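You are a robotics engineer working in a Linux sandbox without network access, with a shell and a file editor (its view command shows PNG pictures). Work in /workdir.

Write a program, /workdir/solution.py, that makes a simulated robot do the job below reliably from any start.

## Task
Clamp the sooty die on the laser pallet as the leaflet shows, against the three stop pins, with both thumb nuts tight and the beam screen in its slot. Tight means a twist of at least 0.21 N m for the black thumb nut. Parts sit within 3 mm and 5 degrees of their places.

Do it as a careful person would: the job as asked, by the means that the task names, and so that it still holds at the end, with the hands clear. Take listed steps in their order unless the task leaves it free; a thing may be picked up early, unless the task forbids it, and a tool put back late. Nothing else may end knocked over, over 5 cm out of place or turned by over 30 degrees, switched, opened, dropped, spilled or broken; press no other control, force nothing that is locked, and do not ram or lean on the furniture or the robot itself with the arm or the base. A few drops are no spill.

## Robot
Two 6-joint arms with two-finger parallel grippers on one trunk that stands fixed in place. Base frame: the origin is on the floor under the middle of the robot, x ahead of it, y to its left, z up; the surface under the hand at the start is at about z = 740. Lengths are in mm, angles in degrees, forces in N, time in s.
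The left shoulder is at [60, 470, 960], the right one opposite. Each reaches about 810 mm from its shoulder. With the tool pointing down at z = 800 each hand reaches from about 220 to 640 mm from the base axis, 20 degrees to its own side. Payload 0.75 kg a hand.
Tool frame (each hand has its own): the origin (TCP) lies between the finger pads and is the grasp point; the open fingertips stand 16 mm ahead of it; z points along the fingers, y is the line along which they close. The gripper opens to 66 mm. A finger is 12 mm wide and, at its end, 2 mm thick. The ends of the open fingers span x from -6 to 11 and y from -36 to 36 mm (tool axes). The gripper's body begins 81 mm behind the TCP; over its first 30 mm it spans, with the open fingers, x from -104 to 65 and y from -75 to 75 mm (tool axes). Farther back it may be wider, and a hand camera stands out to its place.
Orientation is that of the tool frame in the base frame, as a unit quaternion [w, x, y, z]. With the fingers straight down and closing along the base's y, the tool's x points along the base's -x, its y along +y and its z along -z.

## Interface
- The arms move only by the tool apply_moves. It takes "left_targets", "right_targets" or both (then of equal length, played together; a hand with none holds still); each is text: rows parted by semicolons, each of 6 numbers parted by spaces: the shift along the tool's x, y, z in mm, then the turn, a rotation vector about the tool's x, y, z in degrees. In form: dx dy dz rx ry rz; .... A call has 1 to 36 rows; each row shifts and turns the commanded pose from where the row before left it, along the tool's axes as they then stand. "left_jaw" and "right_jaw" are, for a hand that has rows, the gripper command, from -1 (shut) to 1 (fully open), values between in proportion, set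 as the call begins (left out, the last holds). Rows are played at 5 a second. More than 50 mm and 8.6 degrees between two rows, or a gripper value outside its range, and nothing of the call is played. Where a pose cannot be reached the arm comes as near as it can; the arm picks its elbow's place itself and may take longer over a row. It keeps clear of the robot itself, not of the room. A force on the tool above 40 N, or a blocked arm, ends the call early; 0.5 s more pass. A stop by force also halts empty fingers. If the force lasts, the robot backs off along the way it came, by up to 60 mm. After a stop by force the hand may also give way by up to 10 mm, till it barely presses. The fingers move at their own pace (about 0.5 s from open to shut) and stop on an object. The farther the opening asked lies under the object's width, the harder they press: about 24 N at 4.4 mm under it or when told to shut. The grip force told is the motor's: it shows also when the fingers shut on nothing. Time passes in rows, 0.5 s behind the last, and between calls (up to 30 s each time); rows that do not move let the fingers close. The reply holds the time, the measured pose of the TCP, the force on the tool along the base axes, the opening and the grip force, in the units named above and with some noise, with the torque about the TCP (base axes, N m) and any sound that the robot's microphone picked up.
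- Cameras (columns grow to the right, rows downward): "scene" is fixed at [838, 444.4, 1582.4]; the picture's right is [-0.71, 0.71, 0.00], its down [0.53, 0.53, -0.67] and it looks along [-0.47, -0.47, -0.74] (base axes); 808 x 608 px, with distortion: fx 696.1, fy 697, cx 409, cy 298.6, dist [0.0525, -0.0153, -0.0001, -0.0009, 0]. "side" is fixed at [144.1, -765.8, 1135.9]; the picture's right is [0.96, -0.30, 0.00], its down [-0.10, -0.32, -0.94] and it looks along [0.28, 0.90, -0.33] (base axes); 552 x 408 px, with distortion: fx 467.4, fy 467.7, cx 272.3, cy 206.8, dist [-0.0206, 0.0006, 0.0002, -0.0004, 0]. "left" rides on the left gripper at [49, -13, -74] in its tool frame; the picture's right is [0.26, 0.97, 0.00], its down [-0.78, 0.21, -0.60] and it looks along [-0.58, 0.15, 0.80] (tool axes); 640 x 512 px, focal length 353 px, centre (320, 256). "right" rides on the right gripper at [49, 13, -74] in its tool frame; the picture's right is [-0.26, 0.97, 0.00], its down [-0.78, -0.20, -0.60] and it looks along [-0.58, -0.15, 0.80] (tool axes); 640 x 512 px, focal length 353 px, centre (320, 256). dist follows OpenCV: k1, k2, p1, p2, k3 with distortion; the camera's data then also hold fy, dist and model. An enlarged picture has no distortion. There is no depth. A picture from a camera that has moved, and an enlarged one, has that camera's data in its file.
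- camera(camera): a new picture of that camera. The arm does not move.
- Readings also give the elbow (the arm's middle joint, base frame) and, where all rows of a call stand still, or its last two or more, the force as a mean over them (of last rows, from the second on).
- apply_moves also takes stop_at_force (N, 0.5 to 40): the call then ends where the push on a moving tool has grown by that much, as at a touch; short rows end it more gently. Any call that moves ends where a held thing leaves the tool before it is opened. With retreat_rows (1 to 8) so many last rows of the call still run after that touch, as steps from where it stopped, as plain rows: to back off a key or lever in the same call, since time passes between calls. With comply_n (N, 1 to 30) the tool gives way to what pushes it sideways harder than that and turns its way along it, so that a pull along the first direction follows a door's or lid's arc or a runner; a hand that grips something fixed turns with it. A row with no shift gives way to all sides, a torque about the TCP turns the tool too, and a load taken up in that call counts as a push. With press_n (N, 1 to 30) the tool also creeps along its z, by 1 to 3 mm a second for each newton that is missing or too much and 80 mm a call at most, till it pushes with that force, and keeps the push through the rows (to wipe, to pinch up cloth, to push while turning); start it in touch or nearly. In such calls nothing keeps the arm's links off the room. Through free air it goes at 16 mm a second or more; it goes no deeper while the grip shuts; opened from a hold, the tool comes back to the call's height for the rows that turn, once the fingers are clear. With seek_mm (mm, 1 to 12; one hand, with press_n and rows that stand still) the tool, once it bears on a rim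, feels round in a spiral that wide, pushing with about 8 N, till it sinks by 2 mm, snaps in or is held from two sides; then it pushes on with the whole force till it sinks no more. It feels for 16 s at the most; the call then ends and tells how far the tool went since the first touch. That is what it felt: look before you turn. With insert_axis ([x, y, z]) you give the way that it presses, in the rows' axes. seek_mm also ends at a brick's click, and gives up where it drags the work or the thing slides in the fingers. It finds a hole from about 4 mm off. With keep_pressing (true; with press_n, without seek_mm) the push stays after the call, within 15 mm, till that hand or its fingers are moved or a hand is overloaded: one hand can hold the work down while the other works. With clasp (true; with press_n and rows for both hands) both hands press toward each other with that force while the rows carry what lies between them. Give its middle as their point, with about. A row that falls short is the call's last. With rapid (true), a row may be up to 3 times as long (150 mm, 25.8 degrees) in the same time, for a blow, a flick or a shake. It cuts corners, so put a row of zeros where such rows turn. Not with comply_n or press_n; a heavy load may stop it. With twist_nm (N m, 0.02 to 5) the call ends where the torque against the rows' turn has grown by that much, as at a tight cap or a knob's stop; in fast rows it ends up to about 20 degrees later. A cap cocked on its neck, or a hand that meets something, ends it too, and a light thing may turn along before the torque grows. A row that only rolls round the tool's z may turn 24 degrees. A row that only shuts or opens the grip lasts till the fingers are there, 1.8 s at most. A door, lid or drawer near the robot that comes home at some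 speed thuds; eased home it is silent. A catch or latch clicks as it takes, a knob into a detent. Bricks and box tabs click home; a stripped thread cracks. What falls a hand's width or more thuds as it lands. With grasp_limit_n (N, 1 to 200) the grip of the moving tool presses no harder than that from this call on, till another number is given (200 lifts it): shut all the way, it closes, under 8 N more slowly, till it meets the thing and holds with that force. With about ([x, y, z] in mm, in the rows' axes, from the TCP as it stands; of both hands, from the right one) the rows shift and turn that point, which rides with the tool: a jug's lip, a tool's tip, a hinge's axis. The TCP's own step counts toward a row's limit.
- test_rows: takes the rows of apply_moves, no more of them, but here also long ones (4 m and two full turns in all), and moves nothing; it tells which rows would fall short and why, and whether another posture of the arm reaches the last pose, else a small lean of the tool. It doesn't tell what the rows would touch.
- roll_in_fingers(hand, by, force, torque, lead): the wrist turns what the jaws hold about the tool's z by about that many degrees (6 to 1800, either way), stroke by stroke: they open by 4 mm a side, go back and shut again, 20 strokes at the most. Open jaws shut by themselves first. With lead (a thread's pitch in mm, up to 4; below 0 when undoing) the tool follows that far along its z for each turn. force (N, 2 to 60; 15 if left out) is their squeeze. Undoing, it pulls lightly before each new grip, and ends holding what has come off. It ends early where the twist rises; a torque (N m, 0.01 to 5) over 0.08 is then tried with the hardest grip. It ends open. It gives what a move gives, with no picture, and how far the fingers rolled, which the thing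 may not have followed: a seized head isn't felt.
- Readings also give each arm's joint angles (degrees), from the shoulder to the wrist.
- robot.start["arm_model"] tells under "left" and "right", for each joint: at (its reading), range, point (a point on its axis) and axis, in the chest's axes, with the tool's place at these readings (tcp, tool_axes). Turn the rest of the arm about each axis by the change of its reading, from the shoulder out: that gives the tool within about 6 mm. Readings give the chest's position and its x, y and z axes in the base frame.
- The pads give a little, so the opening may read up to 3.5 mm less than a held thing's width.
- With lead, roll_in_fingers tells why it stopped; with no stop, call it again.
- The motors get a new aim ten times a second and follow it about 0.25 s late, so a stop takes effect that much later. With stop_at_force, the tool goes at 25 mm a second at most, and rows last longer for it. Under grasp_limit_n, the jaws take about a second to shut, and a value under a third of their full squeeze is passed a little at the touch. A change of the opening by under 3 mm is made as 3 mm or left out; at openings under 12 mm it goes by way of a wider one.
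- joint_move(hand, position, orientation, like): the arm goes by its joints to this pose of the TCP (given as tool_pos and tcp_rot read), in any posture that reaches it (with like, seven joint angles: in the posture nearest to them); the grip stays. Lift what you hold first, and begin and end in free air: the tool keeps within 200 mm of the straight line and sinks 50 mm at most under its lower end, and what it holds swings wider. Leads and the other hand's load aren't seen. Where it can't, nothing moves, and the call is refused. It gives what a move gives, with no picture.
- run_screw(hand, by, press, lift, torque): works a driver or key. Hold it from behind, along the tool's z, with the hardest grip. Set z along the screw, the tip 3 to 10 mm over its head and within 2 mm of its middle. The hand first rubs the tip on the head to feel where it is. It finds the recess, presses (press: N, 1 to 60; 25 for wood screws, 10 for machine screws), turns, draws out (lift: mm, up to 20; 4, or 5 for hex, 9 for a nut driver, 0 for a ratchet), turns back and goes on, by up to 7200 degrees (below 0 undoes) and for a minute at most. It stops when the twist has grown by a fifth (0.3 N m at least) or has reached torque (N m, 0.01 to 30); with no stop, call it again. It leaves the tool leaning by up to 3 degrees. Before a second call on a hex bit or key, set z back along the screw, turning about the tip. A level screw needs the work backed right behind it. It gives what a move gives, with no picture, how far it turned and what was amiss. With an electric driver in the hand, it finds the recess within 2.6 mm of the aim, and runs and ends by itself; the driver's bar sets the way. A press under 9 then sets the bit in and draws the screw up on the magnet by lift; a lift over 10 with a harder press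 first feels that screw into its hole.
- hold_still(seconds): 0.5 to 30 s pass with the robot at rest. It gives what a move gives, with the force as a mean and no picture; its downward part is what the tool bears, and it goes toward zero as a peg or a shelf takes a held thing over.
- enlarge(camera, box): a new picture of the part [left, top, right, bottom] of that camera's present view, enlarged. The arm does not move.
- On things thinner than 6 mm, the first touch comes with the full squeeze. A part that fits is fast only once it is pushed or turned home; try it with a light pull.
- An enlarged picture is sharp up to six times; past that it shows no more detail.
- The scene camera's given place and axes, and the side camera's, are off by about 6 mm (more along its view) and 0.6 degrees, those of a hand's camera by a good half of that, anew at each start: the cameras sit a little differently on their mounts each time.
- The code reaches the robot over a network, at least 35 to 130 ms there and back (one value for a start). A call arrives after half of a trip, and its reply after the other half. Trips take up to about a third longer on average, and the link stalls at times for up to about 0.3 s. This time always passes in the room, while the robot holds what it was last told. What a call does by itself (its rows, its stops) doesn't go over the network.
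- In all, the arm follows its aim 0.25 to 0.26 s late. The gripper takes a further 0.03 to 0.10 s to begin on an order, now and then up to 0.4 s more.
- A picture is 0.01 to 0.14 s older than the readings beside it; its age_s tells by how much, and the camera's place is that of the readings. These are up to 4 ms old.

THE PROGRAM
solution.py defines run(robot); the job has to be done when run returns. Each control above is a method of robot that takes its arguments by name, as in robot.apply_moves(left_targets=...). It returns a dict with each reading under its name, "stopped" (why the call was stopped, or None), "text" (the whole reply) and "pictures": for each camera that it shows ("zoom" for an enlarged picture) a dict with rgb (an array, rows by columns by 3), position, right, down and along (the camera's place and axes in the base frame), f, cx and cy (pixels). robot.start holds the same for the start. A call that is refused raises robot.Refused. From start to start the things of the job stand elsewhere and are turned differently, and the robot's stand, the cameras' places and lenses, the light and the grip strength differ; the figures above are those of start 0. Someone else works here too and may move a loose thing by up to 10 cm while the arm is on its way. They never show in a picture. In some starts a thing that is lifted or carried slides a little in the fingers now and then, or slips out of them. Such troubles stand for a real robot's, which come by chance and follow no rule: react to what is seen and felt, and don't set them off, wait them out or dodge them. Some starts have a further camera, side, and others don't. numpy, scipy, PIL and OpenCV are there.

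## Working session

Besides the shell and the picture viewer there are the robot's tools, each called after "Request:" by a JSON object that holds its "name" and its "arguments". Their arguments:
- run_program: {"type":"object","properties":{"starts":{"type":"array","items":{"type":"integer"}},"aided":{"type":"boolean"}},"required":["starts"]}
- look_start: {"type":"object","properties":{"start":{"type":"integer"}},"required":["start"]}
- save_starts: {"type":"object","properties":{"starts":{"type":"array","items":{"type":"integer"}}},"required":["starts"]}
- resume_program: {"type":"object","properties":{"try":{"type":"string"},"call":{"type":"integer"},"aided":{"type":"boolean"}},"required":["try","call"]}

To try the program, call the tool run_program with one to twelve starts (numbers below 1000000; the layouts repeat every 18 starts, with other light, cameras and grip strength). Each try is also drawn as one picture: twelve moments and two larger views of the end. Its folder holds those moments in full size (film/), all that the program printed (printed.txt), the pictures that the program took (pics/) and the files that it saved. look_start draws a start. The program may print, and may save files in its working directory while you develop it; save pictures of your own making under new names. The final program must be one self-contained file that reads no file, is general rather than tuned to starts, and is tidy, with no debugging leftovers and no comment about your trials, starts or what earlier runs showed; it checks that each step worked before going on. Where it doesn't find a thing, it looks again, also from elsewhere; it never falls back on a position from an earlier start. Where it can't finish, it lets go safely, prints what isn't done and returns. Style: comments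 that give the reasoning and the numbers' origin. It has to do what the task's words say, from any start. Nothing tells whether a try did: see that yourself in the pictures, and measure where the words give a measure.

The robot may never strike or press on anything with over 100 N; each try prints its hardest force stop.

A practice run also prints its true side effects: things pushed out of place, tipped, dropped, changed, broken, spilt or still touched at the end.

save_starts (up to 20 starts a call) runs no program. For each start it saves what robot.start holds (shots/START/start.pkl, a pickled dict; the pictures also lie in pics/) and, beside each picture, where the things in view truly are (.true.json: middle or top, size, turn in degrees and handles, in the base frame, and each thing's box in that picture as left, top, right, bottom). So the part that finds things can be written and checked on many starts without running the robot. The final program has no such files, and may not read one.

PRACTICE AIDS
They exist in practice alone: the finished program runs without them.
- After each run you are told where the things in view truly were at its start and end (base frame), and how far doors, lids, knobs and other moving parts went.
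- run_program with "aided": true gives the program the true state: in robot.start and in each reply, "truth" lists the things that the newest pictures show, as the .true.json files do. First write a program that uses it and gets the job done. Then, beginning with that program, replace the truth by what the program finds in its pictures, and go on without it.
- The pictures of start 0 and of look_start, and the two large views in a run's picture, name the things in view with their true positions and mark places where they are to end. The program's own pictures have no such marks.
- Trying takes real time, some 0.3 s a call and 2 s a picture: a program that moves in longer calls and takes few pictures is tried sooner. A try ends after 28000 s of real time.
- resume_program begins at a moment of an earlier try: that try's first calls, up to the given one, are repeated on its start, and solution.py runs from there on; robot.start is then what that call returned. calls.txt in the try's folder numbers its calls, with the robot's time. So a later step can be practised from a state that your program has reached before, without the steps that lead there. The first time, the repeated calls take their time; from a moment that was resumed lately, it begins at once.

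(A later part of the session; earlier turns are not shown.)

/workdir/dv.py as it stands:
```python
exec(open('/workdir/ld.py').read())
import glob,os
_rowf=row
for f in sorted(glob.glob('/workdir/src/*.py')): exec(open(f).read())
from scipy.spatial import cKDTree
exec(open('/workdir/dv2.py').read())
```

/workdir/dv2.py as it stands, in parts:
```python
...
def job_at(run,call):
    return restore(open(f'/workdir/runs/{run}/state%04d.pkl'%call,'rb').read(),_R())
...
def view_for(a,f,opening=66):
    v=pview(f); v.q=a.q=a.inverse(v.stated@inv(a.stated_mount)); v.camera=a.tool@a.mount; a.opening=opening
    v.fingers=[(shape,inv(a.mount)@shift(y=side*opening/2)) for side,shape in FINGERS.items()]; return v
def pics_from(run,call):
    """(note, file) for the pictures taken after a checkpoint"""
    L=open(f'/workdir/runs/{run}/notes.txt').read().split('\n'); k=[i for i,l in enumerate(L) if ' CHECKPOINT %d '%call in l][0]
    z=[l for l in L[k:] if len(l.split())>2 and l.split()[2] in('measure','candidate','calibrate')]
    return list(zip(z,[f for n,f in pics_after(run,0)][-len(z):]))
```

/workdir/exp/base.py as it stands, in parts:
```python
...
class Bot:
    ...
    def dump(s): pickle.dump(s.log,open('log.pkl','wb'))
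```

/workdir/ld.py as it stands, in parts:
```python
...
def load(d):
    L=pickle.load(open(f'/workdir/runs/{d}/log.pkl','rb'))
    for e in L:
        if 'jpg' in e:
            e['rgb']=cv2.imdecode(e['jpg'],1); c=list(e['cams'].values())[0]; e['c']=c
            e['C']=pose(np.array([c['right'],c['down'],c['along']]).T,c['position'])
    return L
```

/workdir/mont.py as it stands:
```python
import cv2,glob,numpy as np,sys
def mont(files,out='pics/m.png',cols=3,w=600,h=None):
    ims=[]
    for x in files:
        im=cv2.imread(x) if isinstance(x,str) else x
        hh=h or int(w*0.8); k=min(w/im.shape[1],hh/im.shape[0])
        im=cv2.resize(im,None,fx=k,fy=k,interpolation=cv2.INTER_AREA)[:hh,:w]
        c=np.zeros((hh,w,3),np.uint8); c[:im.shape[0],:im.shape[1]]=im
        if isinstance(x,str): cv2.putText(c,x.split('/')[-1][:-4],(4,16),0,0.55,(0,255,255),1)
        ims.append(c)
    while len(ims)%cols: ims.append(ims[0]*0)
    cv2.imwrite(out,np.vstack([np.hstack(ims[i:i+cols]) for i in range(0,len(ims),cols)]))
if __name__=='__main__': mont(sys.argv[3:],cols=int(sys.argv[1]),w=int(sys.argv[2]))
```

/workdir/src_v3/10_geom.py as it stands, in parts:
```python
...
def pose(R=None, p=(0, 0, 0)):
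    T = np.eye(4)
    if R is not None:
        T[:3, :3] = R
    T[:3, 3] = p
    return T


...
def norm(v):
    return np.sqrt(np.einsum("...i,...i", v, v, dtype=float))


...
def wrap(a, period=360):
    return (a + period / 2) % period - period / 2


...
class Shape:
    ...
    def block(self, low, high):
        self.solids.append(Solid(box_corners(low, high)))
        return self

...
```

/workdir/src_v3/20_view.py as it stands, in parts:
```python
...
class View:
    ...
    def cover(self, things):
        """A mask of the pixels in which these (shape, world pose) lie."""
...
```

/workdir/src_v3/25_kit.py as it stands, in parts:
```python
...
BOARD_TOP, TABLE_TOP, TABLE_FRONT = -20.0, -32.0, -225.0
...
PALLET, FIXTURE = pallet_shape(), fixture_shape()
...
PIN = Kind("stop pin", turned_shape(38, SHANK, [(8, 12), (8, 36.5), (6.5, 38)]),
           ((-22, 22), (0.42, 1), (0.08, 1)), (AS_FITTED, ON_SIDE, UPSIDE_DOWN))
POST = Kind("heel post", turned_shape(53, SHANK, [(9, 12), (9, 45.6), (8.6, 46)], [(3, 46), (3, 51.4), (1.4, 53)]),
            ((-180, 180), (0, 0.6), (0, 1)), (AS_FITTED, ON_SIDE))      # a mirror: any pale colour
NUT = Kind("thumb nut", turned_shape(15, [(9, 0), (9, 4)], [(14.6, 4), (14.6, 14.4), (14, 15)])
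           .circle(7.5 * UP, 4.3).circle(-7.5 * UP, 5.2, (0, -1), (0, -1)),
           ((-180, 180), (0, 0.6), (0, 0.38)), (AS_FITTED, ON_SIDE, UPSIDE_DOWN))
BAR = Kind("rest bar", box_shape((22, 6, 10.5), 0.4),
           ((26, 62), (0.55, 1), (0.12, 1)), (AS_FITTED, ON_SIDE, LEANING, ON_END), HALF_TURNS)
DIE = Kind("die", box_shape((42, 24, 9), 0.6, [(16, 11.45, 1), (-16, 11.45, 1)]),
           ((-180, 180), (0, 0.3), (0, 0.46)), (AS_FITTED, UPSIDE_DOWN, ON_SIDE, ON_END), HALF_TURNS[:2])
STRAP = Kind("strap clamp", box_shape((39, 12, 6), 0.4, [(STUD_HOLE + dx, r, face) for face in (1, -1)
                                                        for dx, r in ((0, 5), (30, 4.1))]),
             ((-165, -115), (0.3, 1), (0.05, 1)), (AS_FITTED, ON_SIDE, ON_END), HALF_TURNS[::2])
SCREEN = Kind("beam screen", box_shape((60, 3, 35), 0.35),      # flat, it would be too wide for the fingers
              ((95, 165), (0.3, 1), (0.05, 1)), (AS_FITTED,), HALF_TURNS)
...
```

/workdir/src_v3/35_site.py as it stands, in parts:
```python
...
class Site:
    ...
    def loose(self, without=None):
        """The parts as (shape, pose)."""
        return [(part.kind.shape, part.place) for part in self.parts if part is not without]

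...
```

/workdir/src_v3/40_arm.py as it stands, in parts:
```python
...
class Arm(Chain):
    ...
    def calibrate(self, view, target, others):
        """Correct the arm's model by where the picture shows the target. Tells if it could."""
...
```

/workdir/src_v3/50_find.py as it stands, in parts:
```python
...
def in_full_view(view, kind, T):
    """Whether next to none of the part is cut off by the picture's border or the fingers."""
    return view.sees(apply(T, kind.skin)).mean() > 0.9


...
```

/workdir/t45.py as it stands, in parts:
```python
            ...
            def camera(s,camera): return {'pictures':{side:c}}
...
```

```bash
cd /workdir; cat src/20_view.py
```

```text
# ---------------------------------------------------------------------------
# Pictures, and the fit of a shape's edges to them.
# ---------------------------------------------------------------------------

class View:
    """A picture without distortion, the camera's pose, and the fingers in front of it."""

    def __init__(self, picture, camera=None):
        rgb = np.asarray(picture["rgb"], np.uint8)
        self.f, self.centre = float(picture["f"]), np.array([picture["cx"], picture["cy"]], float)
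        if picture.get("dist") is not None:
            K = np.array([[self.f, 0, self.centre[0]], [0, self.f, self.centre[1]], [0, 0, 1]])
            lens = K.copy()
            lens[1, 1] = picture.get("fy", self.f)
            rgb = cv2.undistort(rgb, lens, np.asarray(picture["dist"], float), None, K)
        self.rgb = rgb
        self.size = np.array(rgb.shape[1::-1])
        self.smooth = cv2.GaussianBlur(rgb.astype(np.float32), (0, 0), 0.7)
        axes = np.array([picture["right"], picture["down"], picture["along"]], float).T
        self.stated = pose(Rotation.from_matrix(axes).as_matrix(), picture["position"])
        self.camera = self.stated if camera is None else camera
        self.fingers = []       # (shape, pose in the camera's frame)
        self._edges = {}

    def project(self, points):
        p = apply(inv(self.camera), points)
        return p[..., :2] / np.maximum(p[..., 2:], 1e-3) * self.f + self.centre - PIXEL_MIDDLE

    def rays(self, pixels):
        p = (np.asarray(pixels, float) + PIXEL_MIDDLE - self.centre) / self.f
        return np.concatenate([p, np.ones(p.shape[:-1] + (1,))], -1) @ self.camera[:3, :3].T

    def on_level(self, pixels, z):
        rays, eye = self.rays(pixels), self.camera[:3, 3]
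        return eye + rays * ((z - eye[2]) / np.minimum(rays[..., 2:], -1e-3))

    def inside(self, pixels, margin=2):
        return ((pixels >= margin) & (pixels < self.size - 1 - margin)).all(-1)

    def sees(self, points, others=(), grow=1.0):
        """Which points are in the picture, hidden neither by the fingers nor by the others."""
        points = np.atleast_2d(points)
        seen = self.inside(self.project(points), 3)
        covers = [(s, self.camera @ T, 1.0) for s, T in self.fingers] + [(s, T, grow) for s, T in others]
        for shape, T, extra in covers:
            if seen.any():
                back = inv(T)
                seen[seen] = ~shape.hides(apply(back, points[seen]), apply(back, self.camera[:3, 3]), extra)
        return seen

    def scale(self, point):
        """Pixels to the millimetre at a world point."""
        return self.f / max(apply(inv(self.camera), point)[2], 1)

    def cover(self, things):
        """A mask of the pixels in which these (shape, world pose) lie."""
        mask = np.zeros(self.rgb.shape[:2], np.uint8)
        for shape, T in things:
            for solid in shape.solids:
                corners = apply(T, solid.corners)
                if apply(inv(self.camera), corners)[:, 2].max() > 0:
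                    pixels = np.clip(self.project(corners), -2e4, 2e4).astype(np.int32)
                    cv2.fillConvexPoly(mask, cv2.convexHull(pixels), 1)
        return mask > 0

    def clear(self):
        """The pixels that the fingers leave free."""
        return ~self.cover([(shape, self.camera @ T) for shape, T in self.fingers])

    def without(self, things):
        """The same picture, with the pixels of these things left out of searches."""
        view = copy.copy(self)
        view.clear, view._edges = self.clear & ~self.cover(things), {}
        return view

    def hsv(self):
        return cv2.cvtColor(self.smooth / 255, cv2.COLOR_RGB2HSV)

    def edges(self, blur):
        """For each of WAYS directions, how clearly each pixel lies on an edge across it: 0 to 1."""
        if blur not in self._edges:
            soft = cv2.GaussianBlur(self.smooth, (0, 0), blur)
            gx, gy = (cv2.Sobel(soft, cv2.CV_32F, i, 1 - i, scale=blur * 2.5 / 8) for i in (1, 0))
            xx, xy, yy = (cv2.transform(g, np.full((1, 3), 1 / 3)) for g in (gx * gx, gx * gy, gy * gy))
            total = xx + yy + 1e-6
            strength = 255 * total / (total + 12.0 ** 2) * self.clear      # a step of 12 grey levels counts half
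            strength[[0, -1]] = strength[:, [0, -1]] = 0
            cos, sin = (xx - yy) / (2 * total), xy / total
            self._edges[blur] = np.array([
                (np.square(np.square(cv2.addWeighted(cos, np.cos(2 * a), sin, np.sin(2 * a), 0.5))) * strength)
                .astype(np.uint8) for a in np.arange(WAYS) * np.pi / WAYS])
        return self._edges[blur]

    def index(self, points, shifts=None):
        """Where in the flattened picture the points fall, or the points moved by each of the shifts."""
        p = apply(inv(self.camera), points).astype(np.float32)
        x, y, z = p[..., 0], p[..., 1], p[..., 2]
        if shifts is not None:
            s = (shifts @ self.camera[:3, :3]).astype(np.float32)
            x, y, z = x + s[:, :1], y + s[:, 1:2], z + s[:, 2:]
        scale = np.float32(self.f) / np.maximum(z, 1)
        column, row = (np.clip(v * scale + np.float32(c), 0, n - 1).astype(np.int32)
                       for v, c, n in zip((x, y), self.centre, self.size))
        return row * np.int32(self.size[0]) + column

    def colours(self, pixels):
        pixels = np.asarray(pixels, np.float32)
        flat = pixels.reshape(len(pixels), -1, 2)
        found = cv2.remap(self.smooth, flat, None, cv2.INTER_LINEAR, borderMode=cv2.BORDER_REPLICATE)
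        return found.reshape(pixels.shape[:-1] + (3,))


PIXEL_MIDDLE = 0.5      # cx and cy count from the picture's corner, arrays from a pixel's middle
WAYS = 16
FAINT_EDGE = 2.0        # grey levels a pixel; the cameras' grain stays under it


def visible_edges(view, shape, T, others=(), spacing=3.0):
    """Edge points of the shape at T, about spacing pixels apart, and their normals in the picture.

    With others=None, points count even where they are hidden or outside the picture.
    """
    points, tangents = shape.outline(apply(inv(T), view.camera[:3, 3]))
    points, tangents = apply(T, points), tangents @ T[:3, :3].T
    pixels = view.project(points)
    along = view.project(points + 0.05 * tangents) - pixels
    stretch = norm(along) / 0.05 * min(shape.pitch, 1.5)
    keep = np.diff(np.floor(np.r_[0, np.cumsum(np.minimum(stretch / spacing, 1))])) > 0
    if keep.any() and others is not None:
        keep[keep] = view.sees(points[keep], others)
    return points[keep], unit(along[keep])[:, ::-1] * (1, -1)


def pixel_jacobian(view, points, pivot):
    """Pixels per mm and per degree of a small motion about the pivot pose, along its axes."""
    p = apply(inv(view.camera), points)
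    lens = np.zeros((len(p), 2, 3))
    lens[:, 0, 0] = lens[:, 1, 1] = view.f / p[:, 2]
    lens[:, :, 2] = -view.f * p[:, :2] / p[:, 2:] ** 2
    axes = pivot[:3, :3].T
    motion = np.concatenate([np.broadcast_to(axes, (len(p), 3, 3)),
                             np.cross(axes, (points - pivot[:3, 3])[:, None]) * DEG], 1)
    return lens @ view.camera[:3, :3].T @ motion.transpose(0, 2, 1)


def edge_peaks(view, pixels, normals, reach):
    """Along each normal: the offsets of the colour steps found there, and their steepness."""
    s = np.arange(-reach - 2, reach + 3, dtype=float)
    tangents = normals[:, ::-1] * (-1, 1)
    grid = (pixels[:, None, None] + s[None, :, None, None] * normals[:, None, None]
            + np.array([-1.3, 0, 1.3])[None, None, :, None] * tangents[:, None, None])
    profile = view.colours(grid).mean(2)
    steep = norm(profile[:, 2:] - profile[:, :-2]) / (2 * np.sqrt(3))
    a, b, c = steep[:, :-2], steep[:, 1:-1], steep[:, 2:]
    peak = (b > a) & (b >= c) & (b > FAINT_EDGE)
    offsets = s[2:-2] + 0.5 * (a - c) / np.minimum(a - 2 * b + c, -1e-6)
    return np.where(peak, offsets, 1e3), np.where(peak, b, 0)


class Fit:
    """The result of a fit: the pose, the share of edge points that lie on edges, their number."""

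    def __init__(self, T, share=0.0, count=0, spread=None):
        self.pose, self.share, self.count = T, share, count
        self.spread = np.eye(6) * 1e4 if spread is None else spread
        self.merit = count - 0.5 * (count / max(share, 1e-9) - count)      # hits less half the misses
        # True poses have 0.7 to 1 of their edge points on edges, false ones under 0.4.
        self.good = share > 0.55 and count > 40


def fit_edges(views, shape, T, doubt, others=(), pivot=None, reaches=(8, 4, 2), anchor=None):
    """Move the shape from T until its edges lie on the pictures' edges.

    doubt is the standard deviation of the pose anchor (T if left out), along and about the
    axes of the pose pivot (the anchor itself if left out); it holds what the pictures leave open.
    """
    anchor = T if anchor is None else anchor
    pivot = anchor if pivot is None else pivot
    prior = np.diag(np.asarray(doubt, float) ** -2.0)
    to_anchor = inv(pivot) @ anchor
    result = Fit(T)
    for reach in reaches:
        frame = T @ inv(to_anchor)
        away = step_between(pivot, frame)
        rows, offsets, weights = [], [], []
        for view in views:
            points, normals = visible_edges(view, shape, T, others)
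            if len(points):
                o, steep = edge_peaks(view, view.project(points), normals, int(reach) + 1)
                rows.append(np.einsum("ni,nij->nj", normals, pixel_jacobian(view, points, frame)))
                offsets.append(o)
                weights.append(steep / (steep + 3 * FAINT_EDGE))
        if sum(map(len, rows)) < 8:
            return Fit(T)
        J, offsets, weights = np.vstack(rows), np.vstack(offsets), np.vstack(weights)
        x = np.zeros(6)
        for width in np.geomspace(reach * 0.7, max(reach * 0.25, 0.6), 7):
            # Each point is drawn to the steps near it, softly at first and then only to the nearest.
            miss = offsets - (J @ x)[:, None]
            pull = weights * np.exp(-0.5 * np.minimum((miss / width) ** 2, 60))
            total = pull.sum(1)
            aim = (pull * miss).sum(1) / np.maximum(total, 1e-9)
            # Neighbouring points err together: about eight of them count as one.
            w = total / (total + 0.15) / (8 * max(width, 0.5) ** 2)
            information = J.T @ (J * w[:, None]) + prior
            x += np.linalg.solve(information, J.T @ (w * aim) - prior @ (away + x))
        T = stepped(frame, x) @ to_anchor
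        on_edge = np.abs(offsets - (J @ x)[:, None]).min(1) < 1.0
        result = Fit(T, on_edge.mean(), int(on_edge.sum()), np.linalg.inv(information))
    return result


def edge_score(view, index, normals, blur):
    """How well each row of pixels lies on edges across the normals: 0 to 1."""
    way = np.rint(np.arctan2(normals[:, 1], normals[:, 0]) / np.pi * WAYS).astype(np.int32) % WAYS
    return view.edges(blur).take(index + way * np.int32(view.size.prod())).sum(-1) / (255 * len(normals))


def search_edges(view, shape, T, doubt, others=(), pivot=None, tries=4):
    """Poses within the doubt of T that match the picture best, by a narrowing random search."""
    pivot = T if pivot is None else pivot
    points, normals = visible_edges(view, shape, T, others, spacing=5.0)
    if len(points) < 8:
        return [T]
    pick = np.linspace(0, len(points) - 1, min(len(points), 200)).astype(int)
    points, normals = points[pick], normals[pick]
    local = apply(inv(pivot), points)
    doubt = np.asarray(doubt, float)
    J = pixel_jacobian(view, points, pivot) * doubt
    gram = np.einsum("nij,nik->jk", J, J) / len(J)
    gains, modes = np.linalg.eigh(gram)
    gains = np.sqrt(np.maximum(gains, 1e-9))      # pixels moved by one deviation of each mode
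    rng = np.random.default_rng(0)
    seeds, blur = np.zeros((1, 6)), float(np.clip(np.ceil(gains[-1] / 7), 1, 8))
    spread, number = np.ones(6) * 1.2, 4000
    while True:
        z = seeds[np.arange(number) % len(seeds)] + rng.normal(size=(number, 6)) * spread
        z[:len(seeds)] = seeds
        x = z @ modes.T * doubt
        turns = Rotation.from_rotvec(x[:, 3:] * DEG).as_matrix()
        moved = apply(pivot, local @ turns.transpose(0, 2, 1) + x[:, None, :3])
        score = edge_score(view, view.index(moved), normals, blur) - 0.004 * (z * z).sum(1)
        best = []
        rest = np.argsort(-score)[:400]
        while len(rest) and len(best) < 12:
            best.append(rest[0])
            rest = rest[norm((z[rest] - z[rest[0]]) * gains) > 1.5 * blur]
        seeds = z[best]
        if blur == 1 and number < 4000:
            return [stepped(pivot, x[k]) @ inv(pivot) @ T for k in best[:tries]]
        spread, number = np.minimum(1.2 * blur / gains, 0.7), 1800
        blur = max(float(np.floor(blur * 0.65)), 1.0)


def locate(views, shape, T, doubt, others=(), pivot=None, tries=3):
    """Search round T in the first view, then fit in all of them; the best fit wins."""
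    fits = [fit_edges(views, shape, start, doubt, others, pivot, (5, 3, 2), T)
            for start in [T] + search_edges(views[0], shape, T, doubt, others, pivot, tries)]
    return max(fits, key=lambda fit: fit.merit)


def grid(xs, ys, zs=(0,)):
    return np.array(list(itertools.product(xs, ys, zs)), float)


def scan(view, shape, turns, places, blur, count=60):
    """The edge score of the shape for each of the turns (rows) at each of the places (columns)."""
    scores = np.zeros((len(turns), len(places)))
    # Within a cell of 80 mm the camera sees about the same outline.
    cells = np.unique(np.floor((places - places.min(0))[:, :2] / 80), axis=0, return_inverse=True)[1].ravel()
    for cell in np.unique(cells):
        here = places[cells == cell]
        middle = here.mean(0)
        for k, R in enumerate(turns):
            points, normals = visible_edges(view, shape, pose(R, middle), None, 2.0)
            if len(points):
                pick = np.linspace(0, len(points) - 1, count).astype(int)
                scores[k, cells == cell] = edge_score(view, view.index(points[pick], here - middle), normals[pick], blur)
    return scores


def best_poses(scores, turns, places, apart, number):
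    """The best of a scan, each at least so far from the better ones, as (score, pose)."""
    best, turn = scores.max(0), scores.argmax(0)
    found = []
    while len(found) < number and best.max() > 0:
        k = best.argmax()
        found.append((best[k], pose(turns[turn[k]], places[k])))
        best[norm((places - places[k])[:, :2]) < apart] = 0
    return found
```

```bash
cd /workdir; python mont.py 3 600 runs/018_start30/s01[5679]* runs/018_start30/s02[01]*  runs/018_start30/s030*
```

```text
(no output)
```

View /workdir/pics/m.png

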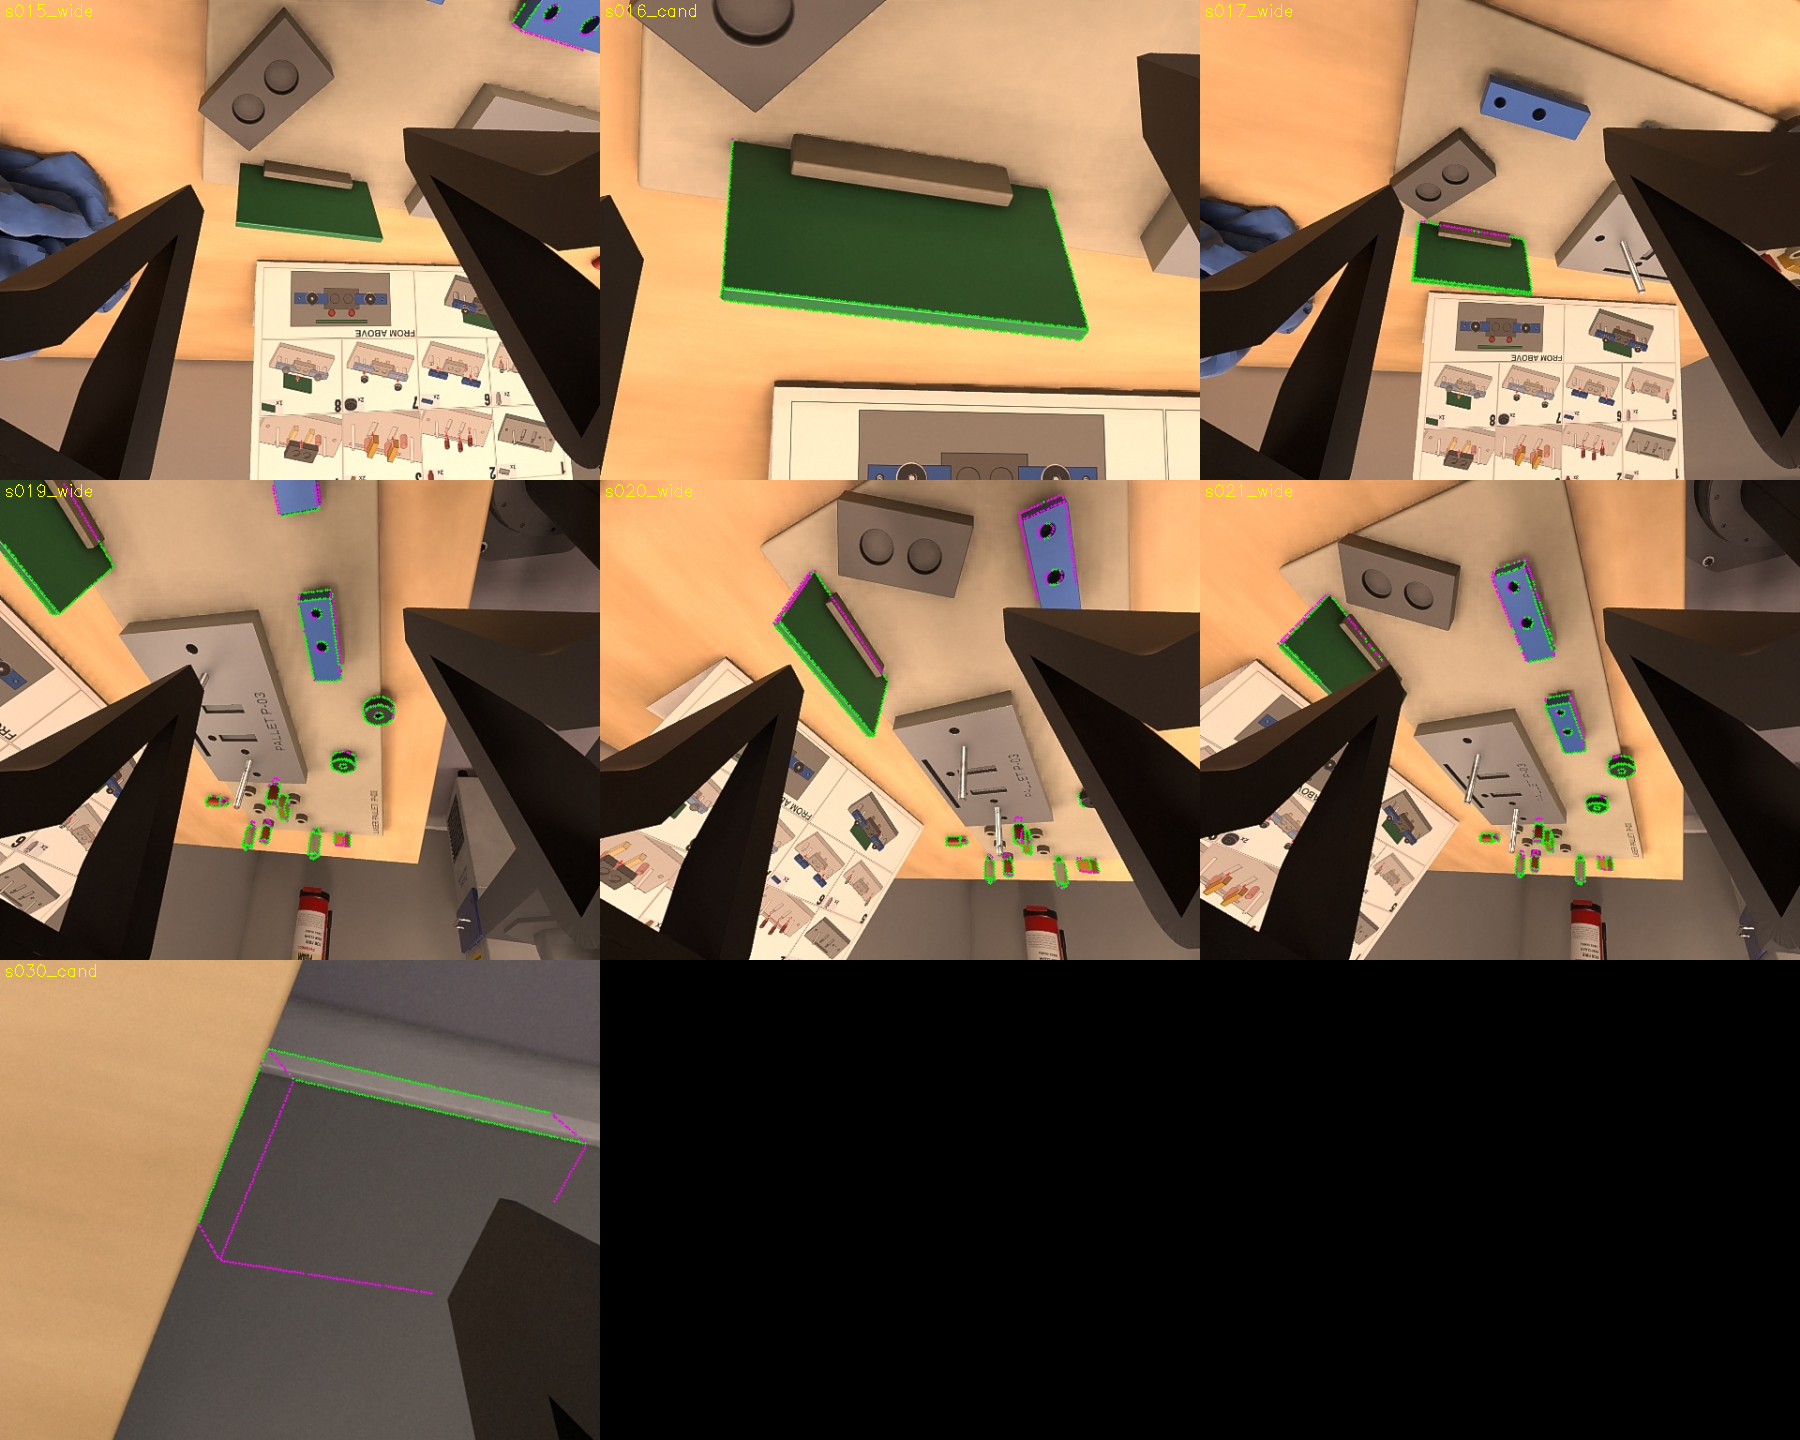

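```bash
cd /workdir; cat dv2.py ld.py; cat t25.py; cat src/01_note.py; ls runs/018_start30/pics | head -20; ls runs/018_start30/*.pkl runs/018_start30/ck* 2>/dev/null | head; ls shots | wc -l; ls shots | tr '\n' ' '
```

```text
def mkview(e):
    p=dict(e['c']); p['rgb']=e['rgb']; return View(p)
def draw(view,items,others=(),k=1,im=None):
    if im is None: im=cv2.resize(view.rgb[:,:,::-1],None,fx=k,fy=k,interpolation=cv2.INTER_CUBIC).copy()
    for sh,T in items:
        pts,n=visible_edges(view,sh,T,others)
        if not len(pts): continue
        px=view.project(pts); o,_=edge_peaks(view,px,n,3); good=np.abs(o).min(1)<1
        for u,g in zip(px,good): cv2.circle(im,tuple(np.rint((u+.5)*k-.5).astype(int).tolist()),1 if k>1 else 0,(0,255,0) if g else (255,0,255),-1)
    return im
def bundle(factory,params,free,obs,iters=3,doubt=(3,3,3,2,2,2),reaches=(4,2,2),prior=1.0,R=3,gate=1.5):
    """obs: list of [views, T, others]; refines params and poses"""
    params=dict(params)
    for it in range(iters):
        sh=factory(**params); shs=[factory(**{**params,k:params[k]+0.02}) for k in free]
        H=np.eye(len(free))/prior**2; g=np.zeros(len(free)); rs=[]
        for o in obs:
            views,T,others=o[:3]; dbt=o[3] if len(o)>3 else doubt
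            f=fit_edges(views,sh,T,dbt,others,reaches=reaches); o[1]=T=f.pose; A=[];B=[];r=[]
            for v in views:
                pts,n=visible_edges(v,sh,T,others)
                if len(pts)<5: continue
                px=v.project(pts); off,st=edge_peaks(v,px,n,R); k=np.abs(off).argmin(1); off=off[np.arange(len(k)),k]; ok=np.abs(off)<gate
                pts,n,px,off=pts[ok],n[ok],px[ok],off[ok]
                if len(pts)<5: continue
                eye=apply(inv(T),v.camera[:3,3]); loc=apply(inv(T),pts); cols=[]
                for s2 in shs:
                    p2,_=s2.outline(eye); dd,j=cKDTree(p2).query(loc); cols.append(((v.project(apply(T,p2[j]))-px)*n).sum(1)/0.02*(dd<0.06))
                A.append(np.einsum('ni,nij->nj',n,pixel_jacobian(v,pts,T))); B.append(np.array(cols).T); r.append(off)
            if not A: continue
            A,B,r=np.vstack(A),np.vstack(B),np.concatenate(r); w=1/np.sqrt(1+(r/(gate/4))**2)/np.sqrt(8)/.5; rs.append(r)
            A,B,r=A*w[:,None],B*w[:,None],r*w; Hi=np.linalg.inv(A.T@A+np.diag(np.array(dbt,float)**-2))
            H+=B.T@B-B.T@A@Hi@A.T@B; g+=B.T@r-B.T@A@Hi@A.T@r
        d=np.linalg.solve(H,g)
        for k,x in zip(free,d): params[k]+=x
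        r=np.concatenate(rs)
    print('rms %.3f n %d'%(r.std(),len(r)),{k:round(float(params[k]),2) for k in free})
    print('sd',np.sqrt(np.diag(np.linalg.inv(H))).round(2))
    return params
MN={'left':pose(rot_vec([-31.06,-24.0,72.35]),[49,-13,-74]),'right':pose(rot_vec([-25.72,-33.28,100.83]),[49,13,-74])}
import json
def pview(path):
    c=json.load(open(path+'.json')); c['rgb']=cv2.imread(path+'.png')[:,:,::-1].copy(); return View(c)
import pickle
KN={'stop pin':PIN,'rest bar':BAR,'heel post':POST,'sooty die':DIE,'strap clamp':STRAP,'black thumb nut':NUT,'beam screen':SCREEN}
def survey(s):
    d=pickle.load(open(f'/workdir/runs/013_start{s}/survey.pkl','rb'))
    for e in d['log']:
        v=View(dict(rgb=cv2.imdecode(e['jpg'],1),f=e['f'],cx=e['centre'][0],cy=e['centre'][1],right=[1,0,0],down=[0,1,0],along=[0,0,1],position=[0,0,0]),e['camera'])
        v.fingers=list(zip(FINGERS.values(),e['fingers'])); e['view']=v
    return d
SS=[2,4,7,8,11,12,13,15,16,17,18,23]
def note(*a): pass
class _R:
    start={}; Refused=Exception
def job_at(run,call):
    return restore(open(f'/workdir/runs/{run}/state%04d.pkl'%call,'rb').read(),_R())
def pics_after(run,c,end=10**9):
    return [(n,f) for n,f in sorted((int(os.path.basename(f).split('_')[0]),f[:-4]) for f in glob.glob(f'/workdir/runs/{run}/pics/*.png')) if c<n<end]
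def view_for(a,f,opening=66):
    v=pview(f); v.q=a.q=a.inverse(v.stated@inv(a.stated_mount)); v.camera=a.tool@a.mount; a.opening=opening
    v.fingers=[(shape,inv(a.mount)@shift(y=side*opening/2)) for side,shape in FINGERS.items()]; return v
def pics_from(run,call):
    """(note, file) for the pictures taken after a checkpoint"""
    L=open(f'/workdir/runs/{run}/notes.txt').read().split('\n'); k=[i for i,l in enumerate(L) if ' CHECKPOINT %d '%call in l][0]
    z=[l for l in L[k:] if len(l.split())>2 and l.split()[2] in('measure','candidate','calibrate')]
    return list(zip(z,[f for n,f in pics_after(run,0)][-len(z):]))
exec(open('/workdir/exp/base.py').read())
from mont import mont
np.set_printoptions(precision=2,suppress=True,linewidth=200)
def load(d):
    L=pickle.load(open(f'/workdir/runs/{d}/log.pkl','rb'))
    for e in L:
        if 'jpg' in e:
            e['rgb']=cv2.imdecode(e['jpg'],1); c=list(e['cams'].values())[0]; e['c']=c
            e['C']=pose(np.array([c['right'],c['down'],c['along']]).T,c['position'])
    return L
exec(open('/workdir/dv.py').read())
import time,sys
def tpose(t,P): return np.array(t['centre'])-P
ZONE={(-130,60):[NUT],(-60,200):[PIN,BAR,NUT,POST],(-50,330):[PIN,BAR,POST],(60,330):[PIN,BAR,POST],(70,200):[PIN,BAR,POST],(-100,-130):[STRAP,SCREEN,DIE],(-10,-250):[STRAP,SCREEN,DIE]}
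ims=[]
for s in map(int,sys.argv[1:]):
    d=survey(s); P=d['P']; lf=[t for t in d['truth'] if 'leaflet' in t['name']][0]; LF=pose(rot_z(lf['yaw']+90),np.r_[tpose(lf,P)[:2],TABLE_TOP])@shift(-96.5)
    known=[]; L=d['log']; t0=time.time(); out=[]
    for i,e in enumerate(L):
        if e['tag']!='wide': continue
        zs=list(itertools.takewhile(lambda x:x['tag']=='zoom',L[i+1:]))
        for k in ZONE[e['at']]:
            n=[n for n in KN if KN[n] is k][0]; tr=[x for x in d['truth'] if x['name']==n]
            if sum(sh is k.shape for sh,T in known)==len(tr): continue
            v=e['view'].without(known+[(LEAFLET,LF),(PALLET,np.eye(4))])
            for sc,Ts in suggest(v,k,np.r_[e['at'],0],170)[:4]:
                if sc<.3 or sum(sh is k.shape for sh,T in known)==len(tr): break
                if any(norm(T[:3,3]-Ts[0][:3,3])<15 for sh,T in known): continue
                z=[z for z in zs if norm(z['c']-Ts[0][:3,3])<22]
                if not z:
                    true=min(norm(tpose(x,P)-Ts[0][:3,3]) for x in tr)<18
                    out.append('(%s %.2f%s)'%(k.name[-4:],sc,'t' if true else 'F')); continue
                if not in_full_view(e['view'],k,Ts[0]): out.append('(%s cut)'%k.name[-4:]); continue
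                f=confirm(v,z[0]['view'],k,Ts,known+[(FIXTURE,np.eye(4))]); x=min(tr,key=lambda x:norm(tpose(x,P)-f.pose[:3,3])); err=norm(tpose(x,P)-f.pose[:3,3]); tilt=angle_between(f.pose[:3,2],UP)
                bad=err>2.5 or (abs(tilt-x['tilt'])>4 and not (k in(BAR,STRAP,SCREEN) and abs(180-tilt-x['tilt'])<4))
                out.append('%s %.2f>%.2f/%d%s'%(k.name[-4:],sc,f.share,f.count,' !!%.0fmm %.0f/%d'%(err,tilt,x['tilt']) if bad else ''))
                if bad or f.share<.6: ims.append(draw(z[0]['view'],[(k.shape,f.pose)],known+[(FIXTURE,np.eye(4))])); cv2.putText(ims[-1],'%d %s'%(s,out[-1]),(5,25),0,.8,(0,255,255),2)
                if f.share>.6: known.append((k.shape,f.pose))
    print(s,'%.0fs'%(time.time()-t0),len(known),'; '.join(out),flush=True)
if ims: mont(ims[:20],cols=5,w=380)
import time as _time
np.set_printoptions(precision=2, suppress=True, linewidth=200)
_T0 = _time.time()
cv2.setNumThreads(1)
def note(*a):
    with open('notes.txt', 'a') as f:
        print('%5.0f %4.0f' % (_time.time() - _T0, _time.process_time()), *[('%.2f' % x if isinstance(x, (float, np.floating)) else x) for x in a], file=f)
def snap(name, view, items, others=()):
    im = view.rgb[:, :, ::-1].copy()
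    for sh, T in items:
        pts, n = visible_edges(view, sh, T, others)
        if len(pts):
            px = view.project(pts); o, _ = edge_peaks(view, px, n, 3)
            for u, g in zip(px, np.abs(o).min(1) < 1):
                cv2.circle(im, tuple(np.rint(u).astype(int).tolist()), 1, (0, 255, 0) if g else (255, 0, 255), -1)
    snap.n = getattr(snap, 'n', 0) + 1
    cv2.imwrite('s%03d_%s.jpg' % (snap.n, name.replace(' ', '_')), im); note('snap', snap.n, name)
import pickle as _pickle, io as _io
class Counting:
    def __init__(s, robot, n=0): s.r, s.n, s.start, s.Refused = robot, n, robot.start, robot.Refused
    def __getattr__(s, k):
        f = getattr(s.r, k)
        def g(**a):
            out = f(**a); s.n += 1; s.t = out.get('t', getattr(s, '_t', 0)); s._t = s.t; return out
        return g
    _t = 0
def _named():
    d = {k: v for k, v in globals().items() if isinstance(v, (Kind, Shape)) or isinstance(v, type) and v.__module__ == Kind.__module__}
    d.update({'SEAT%d' % i: x for i, x in enumerate(SEATS)}); return d
def checkpoint(job):
    names = {id(v): k for k, v in _named().items()}; robot = job.hands[0].robot; names[id(robot)] = 'robot'
    class P(_pickle.Pickler):
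        def persistent_id(s, o): return names.get(id(o))
    with open('state%04d.pkl' % robot.n, 'wb') as f: P(f, 2).dump(job)
    note('CHECKPOINT', robot.n, robot._t)
def restore(data, robot):
    names = dict(_named(), robot=Counting(robot))
    class U(_pickle.Unpickler):
        def persistent_load(s, k): return names[k]
    return U(_io.BytesIO(data)).load()
000_left.json
000_left.png
000_right.json
000_right.png
000_scene.json
000_scene.png
000_side.json
000_side.png
009_zoom.json
009_zoom.png
011_left.json
011_left.png
014_left.json
014_left.png
017_left.json
017_left.png
020_left.json
020_left.png
023_left.json
023_left.png
runs/018_start30/state0032.pkl
runs/018_start30/state0116.pkl
runs/018_start30/state0154.pkl
runs/018_start30/state0230.pkl
runs/018_start30/state0261.pkl
runs/018_start30/state0313.pkl
18
0 1 10 11 12 13 14 15 16 17 2 3 4 5 6 7 8 9 
```

```bash
cd /workdir; cat > t55.py <<'EOF'
exec(open('dv.py').read())
import sys
rows=[]
BOARD=Shape().block((-155,-315,BOARD_TOP-1),(70,315,BOARD_TOP))
for run in sorted(os.path.basename(r) for r in glob.glob('runs/01[68]_start*')):
    L=open(f'runs/{run}/notes.txt').read().split('\n')
    cps=[int(l.split()[3]) for l in L if ' CHECKPOINT ' in l]
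    if len(cps)<2: continue
    job=job_at(run,cps[1]); site=job.site
    first=[i for i,l in enumerate(L) if ' MOVE ' in l][0]
    z=pics_from(run,cps[0]); nlook=sum(' LOOK ' in l for l in L[:first])
    wides=[f for l,f in z if l.split()[2]=='calibrate'][:min(nlook,9)]
    for f in wides:
        hand=job.hands[f.endswith('right')]
        v=view_for(hand,f); ok=hand.calibrate(v,FIXTURE,site.loose())
        things=site.loose()+[(PALLET,np.eye(4))]
        m=v.cover([(BOARD,np.eye(4))])&v.clear&~v.cover(things)
        if m.sum()<3000: continue
        ref=np.median(v.smooth[m],0)
        for p in site.parts:
            if p.seat or not in_full_view(v,p.kind,p.pose) or norm(p.pose[:3,3]-v.camera[:3,3])>380: continue
            b=cv2.erode(v.cover([(p.kind.shape,p.pose)]).astype(np.uint8),np.ones((5,5)))>0
            if b.sum()>60: rows.append((run,hand.side,p.kind.name,ref,v.smooth[b][::max(b.sum()//300,1)]))
    print(run,[ (r[1],r[3].round()) for r in rows if r[0]==run][::12],flush=True)
pickle.dump(rows,open('colours.pkl','wb'))
EOF
python t55.py 2>&1 | cut -c1-250
```

```text
016_start0 [('left', array([181., 173., 146.], dtype=float32)), ('left', array([163., 154., 129.], dtype=float32))]
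016_start1 [('left', array([147., 136., 108.], dtype=float32)), ('left', array([145., 133., 106.], dtype=float32))]
016_start11 [('left', array([133., 129., 107.], dtype=float32)), ('left', array([140., 135., 113.], dtype=float32))]
016_start12 [('left', array([172., 171., 141.], dtype=float32)), ('right', array([166., 160., 129.], dtype=float32))]
016_start13 [('left', array([173., 164., 135.], dtype=float32)), ('left', array([169., 160., 132.], dtype=float32)), ('right', array([153., 144., 117.], dtype=float32))]
016_start15 [('left', array([147., 143., 120.], dtype=float32)), ('left', array([153., 150., 125.], dtype=float32))]
016_start17 [('right', array([167., 165., 144.], dtype=float32)), ('left', array([151., 143., 120.], dtype=float32))]
016_start2 [('left', array([151., 148., 127.], dtype=float32)), ('left', array([151., 147., 124.], dtype=float32)), ('left', array([137., 134., 115.], dtype=float32))]
016_start3 [('left', array([134., 131., 108.], dtype=float32)), ('right', array([193., 185., 156.], dtype=float32))]
016_start4 [('left', array([162., 161., 143.], dtype=float32)), ('right', array([130., 131., 118.], dtype=float32))]
016_start7 [('left', array([165., 167., 148.], dtype=float32)), ('left', array([164., 166., 147.], dtype=float32))]
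016_start8 [('left', array([147., 147., 125.], dtype=float32)), ('left', array([134., 135., 114.], dtype=float32))]
018_start19 [('left', array([154., 147., 122.], dtype=float32)), ('left', array([148., 141., 116.], dtype=float32))]
018_start21 [('left', array([180., 181., 150.], dtype=float32)), ('right', array([150., 144., 115.], dtype=float32))]
018_start22 [('left', array([139., 128.,  99.], dtype=float32)), ('right', array([171., 159., 125.], dtype=float32))]
018_start24 [('left', array([147., 138., 114.], dtype=float32)), ('left', array([131., 122.,  98.], dtype=float32))]
018_start26 [('left', array([166., 163., 141.], dtype=float32)), ('left', array([132., 128., 110.], dtype=float32))]
018_start27 [('left', array([148., 138., 118.], dtype=float32)), ('left', array([160., 149., 128.], dtype=float32))]
018_start29 [('left', array([154., 143., 118.], dtype=float32)), ('left', array([151., 140., 116.], dtype=float32))]
018_start30 [('left', array([180., 161., 134.], dtype=float32)), ('right', array([203., 162., 124.], dtype=float32))]
018_start31 [('left', array([167., 173., 161.], dtype=float32)), ('left', array([116., 120., 110.], dtype=float32)), ('left', array([140., 146., 135.], dtype=float32))]
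018_start32 [('left', array([152., 140., 118.], dtype=float32)), ('left', array([165., 152., 128.], dtype=float32))]
018_start33 [('left', array([171., 162., 137.], dtype=float32)), ('right', array([174., 171., 150.], dtype=float32))]
018_start35 [('right', array([147., 141., 119.], dtype=float32)), ('left', array([157., 150., 128.], dtype=float32))]
```

```bash
cd /workdir; cat > t56.py <<'EOF'
exec(open('dv.py').read())
rows=pickle.load(open('colours.pkl','rb'))
REF=np.array([160,153,128.])
def share(px,kind):
    h=cv2.cvtColor((px[None]/255).astype(np.float32),cv2.COLOR_RGB2HSV)[0]; vals=wrap(h[:,0]),h[:,1],h[:,2]
    return np.all([(lo<=v)&(v<=hi) for v,(lo,hi) in zip(vals,kind.colour)],0).mean(), np.median(np.array(vals),1)
for kind in (PIN,BAR,POST,NUT,DIE,STRAP,SCREEN):
    R=[r for r in rows if r[2]==kind.name]
    for name,fn in (('raw',lambda r:r[4]),('norm',lambda r:r[4]*REF/r[3]),('chroma',lambda r:r[4]*REF/r[3]*r[3].mean()/REF.mean())):
        s=[share(fn(r),kind) for r in R]; a=np.array([x[0] for x in s]); m=np.array([x[1] for x in s])
        print(kind.name,name,len(R),'share pct',np.percentile(a,(0,2,10,50)).round(2),'H',np.percentile(m[:,0],(0,50,100)).round(),'S',np.percentile(m[:,1],(0,2,50,98,100)).round(2),'V',np.percentile(m[:,2],(0,2,50,98,100)).round(2),[R[k][0][4:] for k in np.argsort(a)[:3]])
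EOF
python t56.py
```

```text
stop pin raw 86 share pct [0.91 0.92 0.93 1.  ] H [ 3.  9. 11.] S [0.57 0.63 0.75 0.82 0.82] V [0.27 0.28 0.35 0.55 0.58] ['start7', 'start2', 'start21']
stop pin norm 86 share pct [0.92 0.93 0.93 1.  ] H [ 5.  9. 11.] S [0.64 0.64 0.75 0.82 0.82] V [0.3  0.3  0.37 0.62 0.66] ['start2', 'start7', 'start2']
stop pin chroma 86 share pct [0.86 0.92 0.93 1.  ] H [ 5.  9. 11.] S [0.64 0.64 0.75 0.82 0.82] V [0.27 0.28 0.35 0.54 0.57] ['start21', 'start2', 'start7']
rest bar raw 79 share pct [0.34 0.38 0.63 0.96] H [36. 42. 53.] S [0.35 0.49 0.68 0.77 0.82] V [0.34 0.35 0.51 0.9  0.95] ['start33', 'start15', 'start0']
rest bar norm 79 share pct [0.35 0.38 0.64 0.94] H [36. 41. 55.] S [0.35 0.5  0.68 0.78 0.81] V [0.37 0.38 0.51 0.96 1.01] ['start33', 'start15', 'start0']
rest bar chroma 79 share pct [0.35 0.38 0.61 0.96] H [36. 41. 55.] S [0.35 0.5  0.68 0.78 0.81] V [0.33 0.36 0.51 0.9  0.96] ['start33', 'start15', 'start0']
heel post raw 91 share pct [1. 1. 1. 1.] H [-155.   39.   69.] S [0.05 0.07 0.24 0.49 0.5 ] V [0.35 0.36 0.43 0.54 0.55] ['start29', 'start0', 'start0']
heel post norm 91 share pct [0.84 0.86 0.92 1.  ] H [35. 41. 66.] S [0.05 0.06 0.23 0.44 0.45] V [0.37 0.39 0.46 0.54 0.56] ['start1', 'start13', 'start31']
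heel post chroma 91 share pct [0.87 0.89 0.99 1.  ] H [35. 41. 66.] S [0.05 0.06 0.23 0.44 0.45] V [0.35 0.36 0.43 0.53 0.57] ['start12', 'start35', 'start35']
thumb nut raw 82 share pct [0.9  0.96 0.99 1.  ] H [-159.   10.  155.] S [0.02 0.02 0.05 0.21 0.27] V [0.16 0.17 0.24 0.34 0.36] ['start30', 'start29', 'start31']
thumb nut norm 82 share pct [0.97 0.97 0.99 1.  ] H [-147.   25.  137.] S [0.01 0.01 0.02 0.15 0.24] V [0.16 0.18 0.24 0.32 0.33] ['start7', 'start29', 'start29']
thumb nut chroma 82 share pct [0.97 0.97 0.99 1.  ] H [-147.   25.  137.] S [0.01 0.01 0.02 0.15 0.24] V [0.16 0.17 0.24 0.33 0.34] ['start7', 'start29', 'start29']
die raw 57 share pct [0.37 0.44 0.82 0.99] H [-157.   47.   75.] S [0.02 0.03 0.07 0.18 0.18] V [0.28 0.28 0.35 0.49 0.51] ['start3', 'start3', 'start22']
die norm 57 share pct [0.88 0.92 0.95 1.  ] H [40. 44. 47.] S [0.08 0.08 0.09 0.1  0.11] V [0.32 0.34 0.38 0.41 0.41] ['start27', 'start15', 'start35']
die chroma 57 share pct [0.35 0.4  0.93 0.99] H [40. 44. 47.] S [0.08 0.08 0.09 0.1  0.11] V [0.28 0.28 0.34 0.49 0.51] ['start3', 'start3', 'start33']
strap clamp raw 51 share pct [0.84 0.91 0.93 0.97] H [-142. -140. -136.] S [0.44 0.44 0.6  0.65 0.66] V [0.52 0.52 0.63 0.81 0.85] ['start30', 'start30', 'start27']
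strap clamp norm 51 share pct [0.93 0.93 0.94 0.97] H [-142. -140. -139.] S [0.57 0.57 0.6  0.62 0.63] V [0.55 0.58 0.67 0.74 0.79] ['start8', 'start33', 'start7']
strap clamp chroma 51 share pct [0.93 0.93 0.94 0.97] H [-142. -140. -139.] S [0.57 0.57 0.6  0.62 0.63] V [0.52 0.52 0.63 0.8  0.84] ['start8', 'start33', 'start7']
beam screen raw 31 share pct [0.69 0.75 0.85 0.88] H [ 98. 125. 134.] S [0.47 0.47 0.51 0.54 0.55] V [0.18 0.18 0.22 0.29 0.29] ['start30', 'start30', 'start30']
beam screen norm 31 share pct [0.84 0.84 0.86 0.88] H [118. 125. 132.] S [0.45 0.46 0.5  0.54 0.55] V [0.22 0.22 0.25 0.3  0.31] ['start30', 'start2', 'start35']
beam screen chroma 31 share pct [0.84 0.84 0.86 0.88] H [118. 125. 132.] S [0.45 0.46 0.5  0.54 0.55] V [0.18 0.18 0.22 0.3  0.3 ] ['start30', 'start2', 'start35']
```

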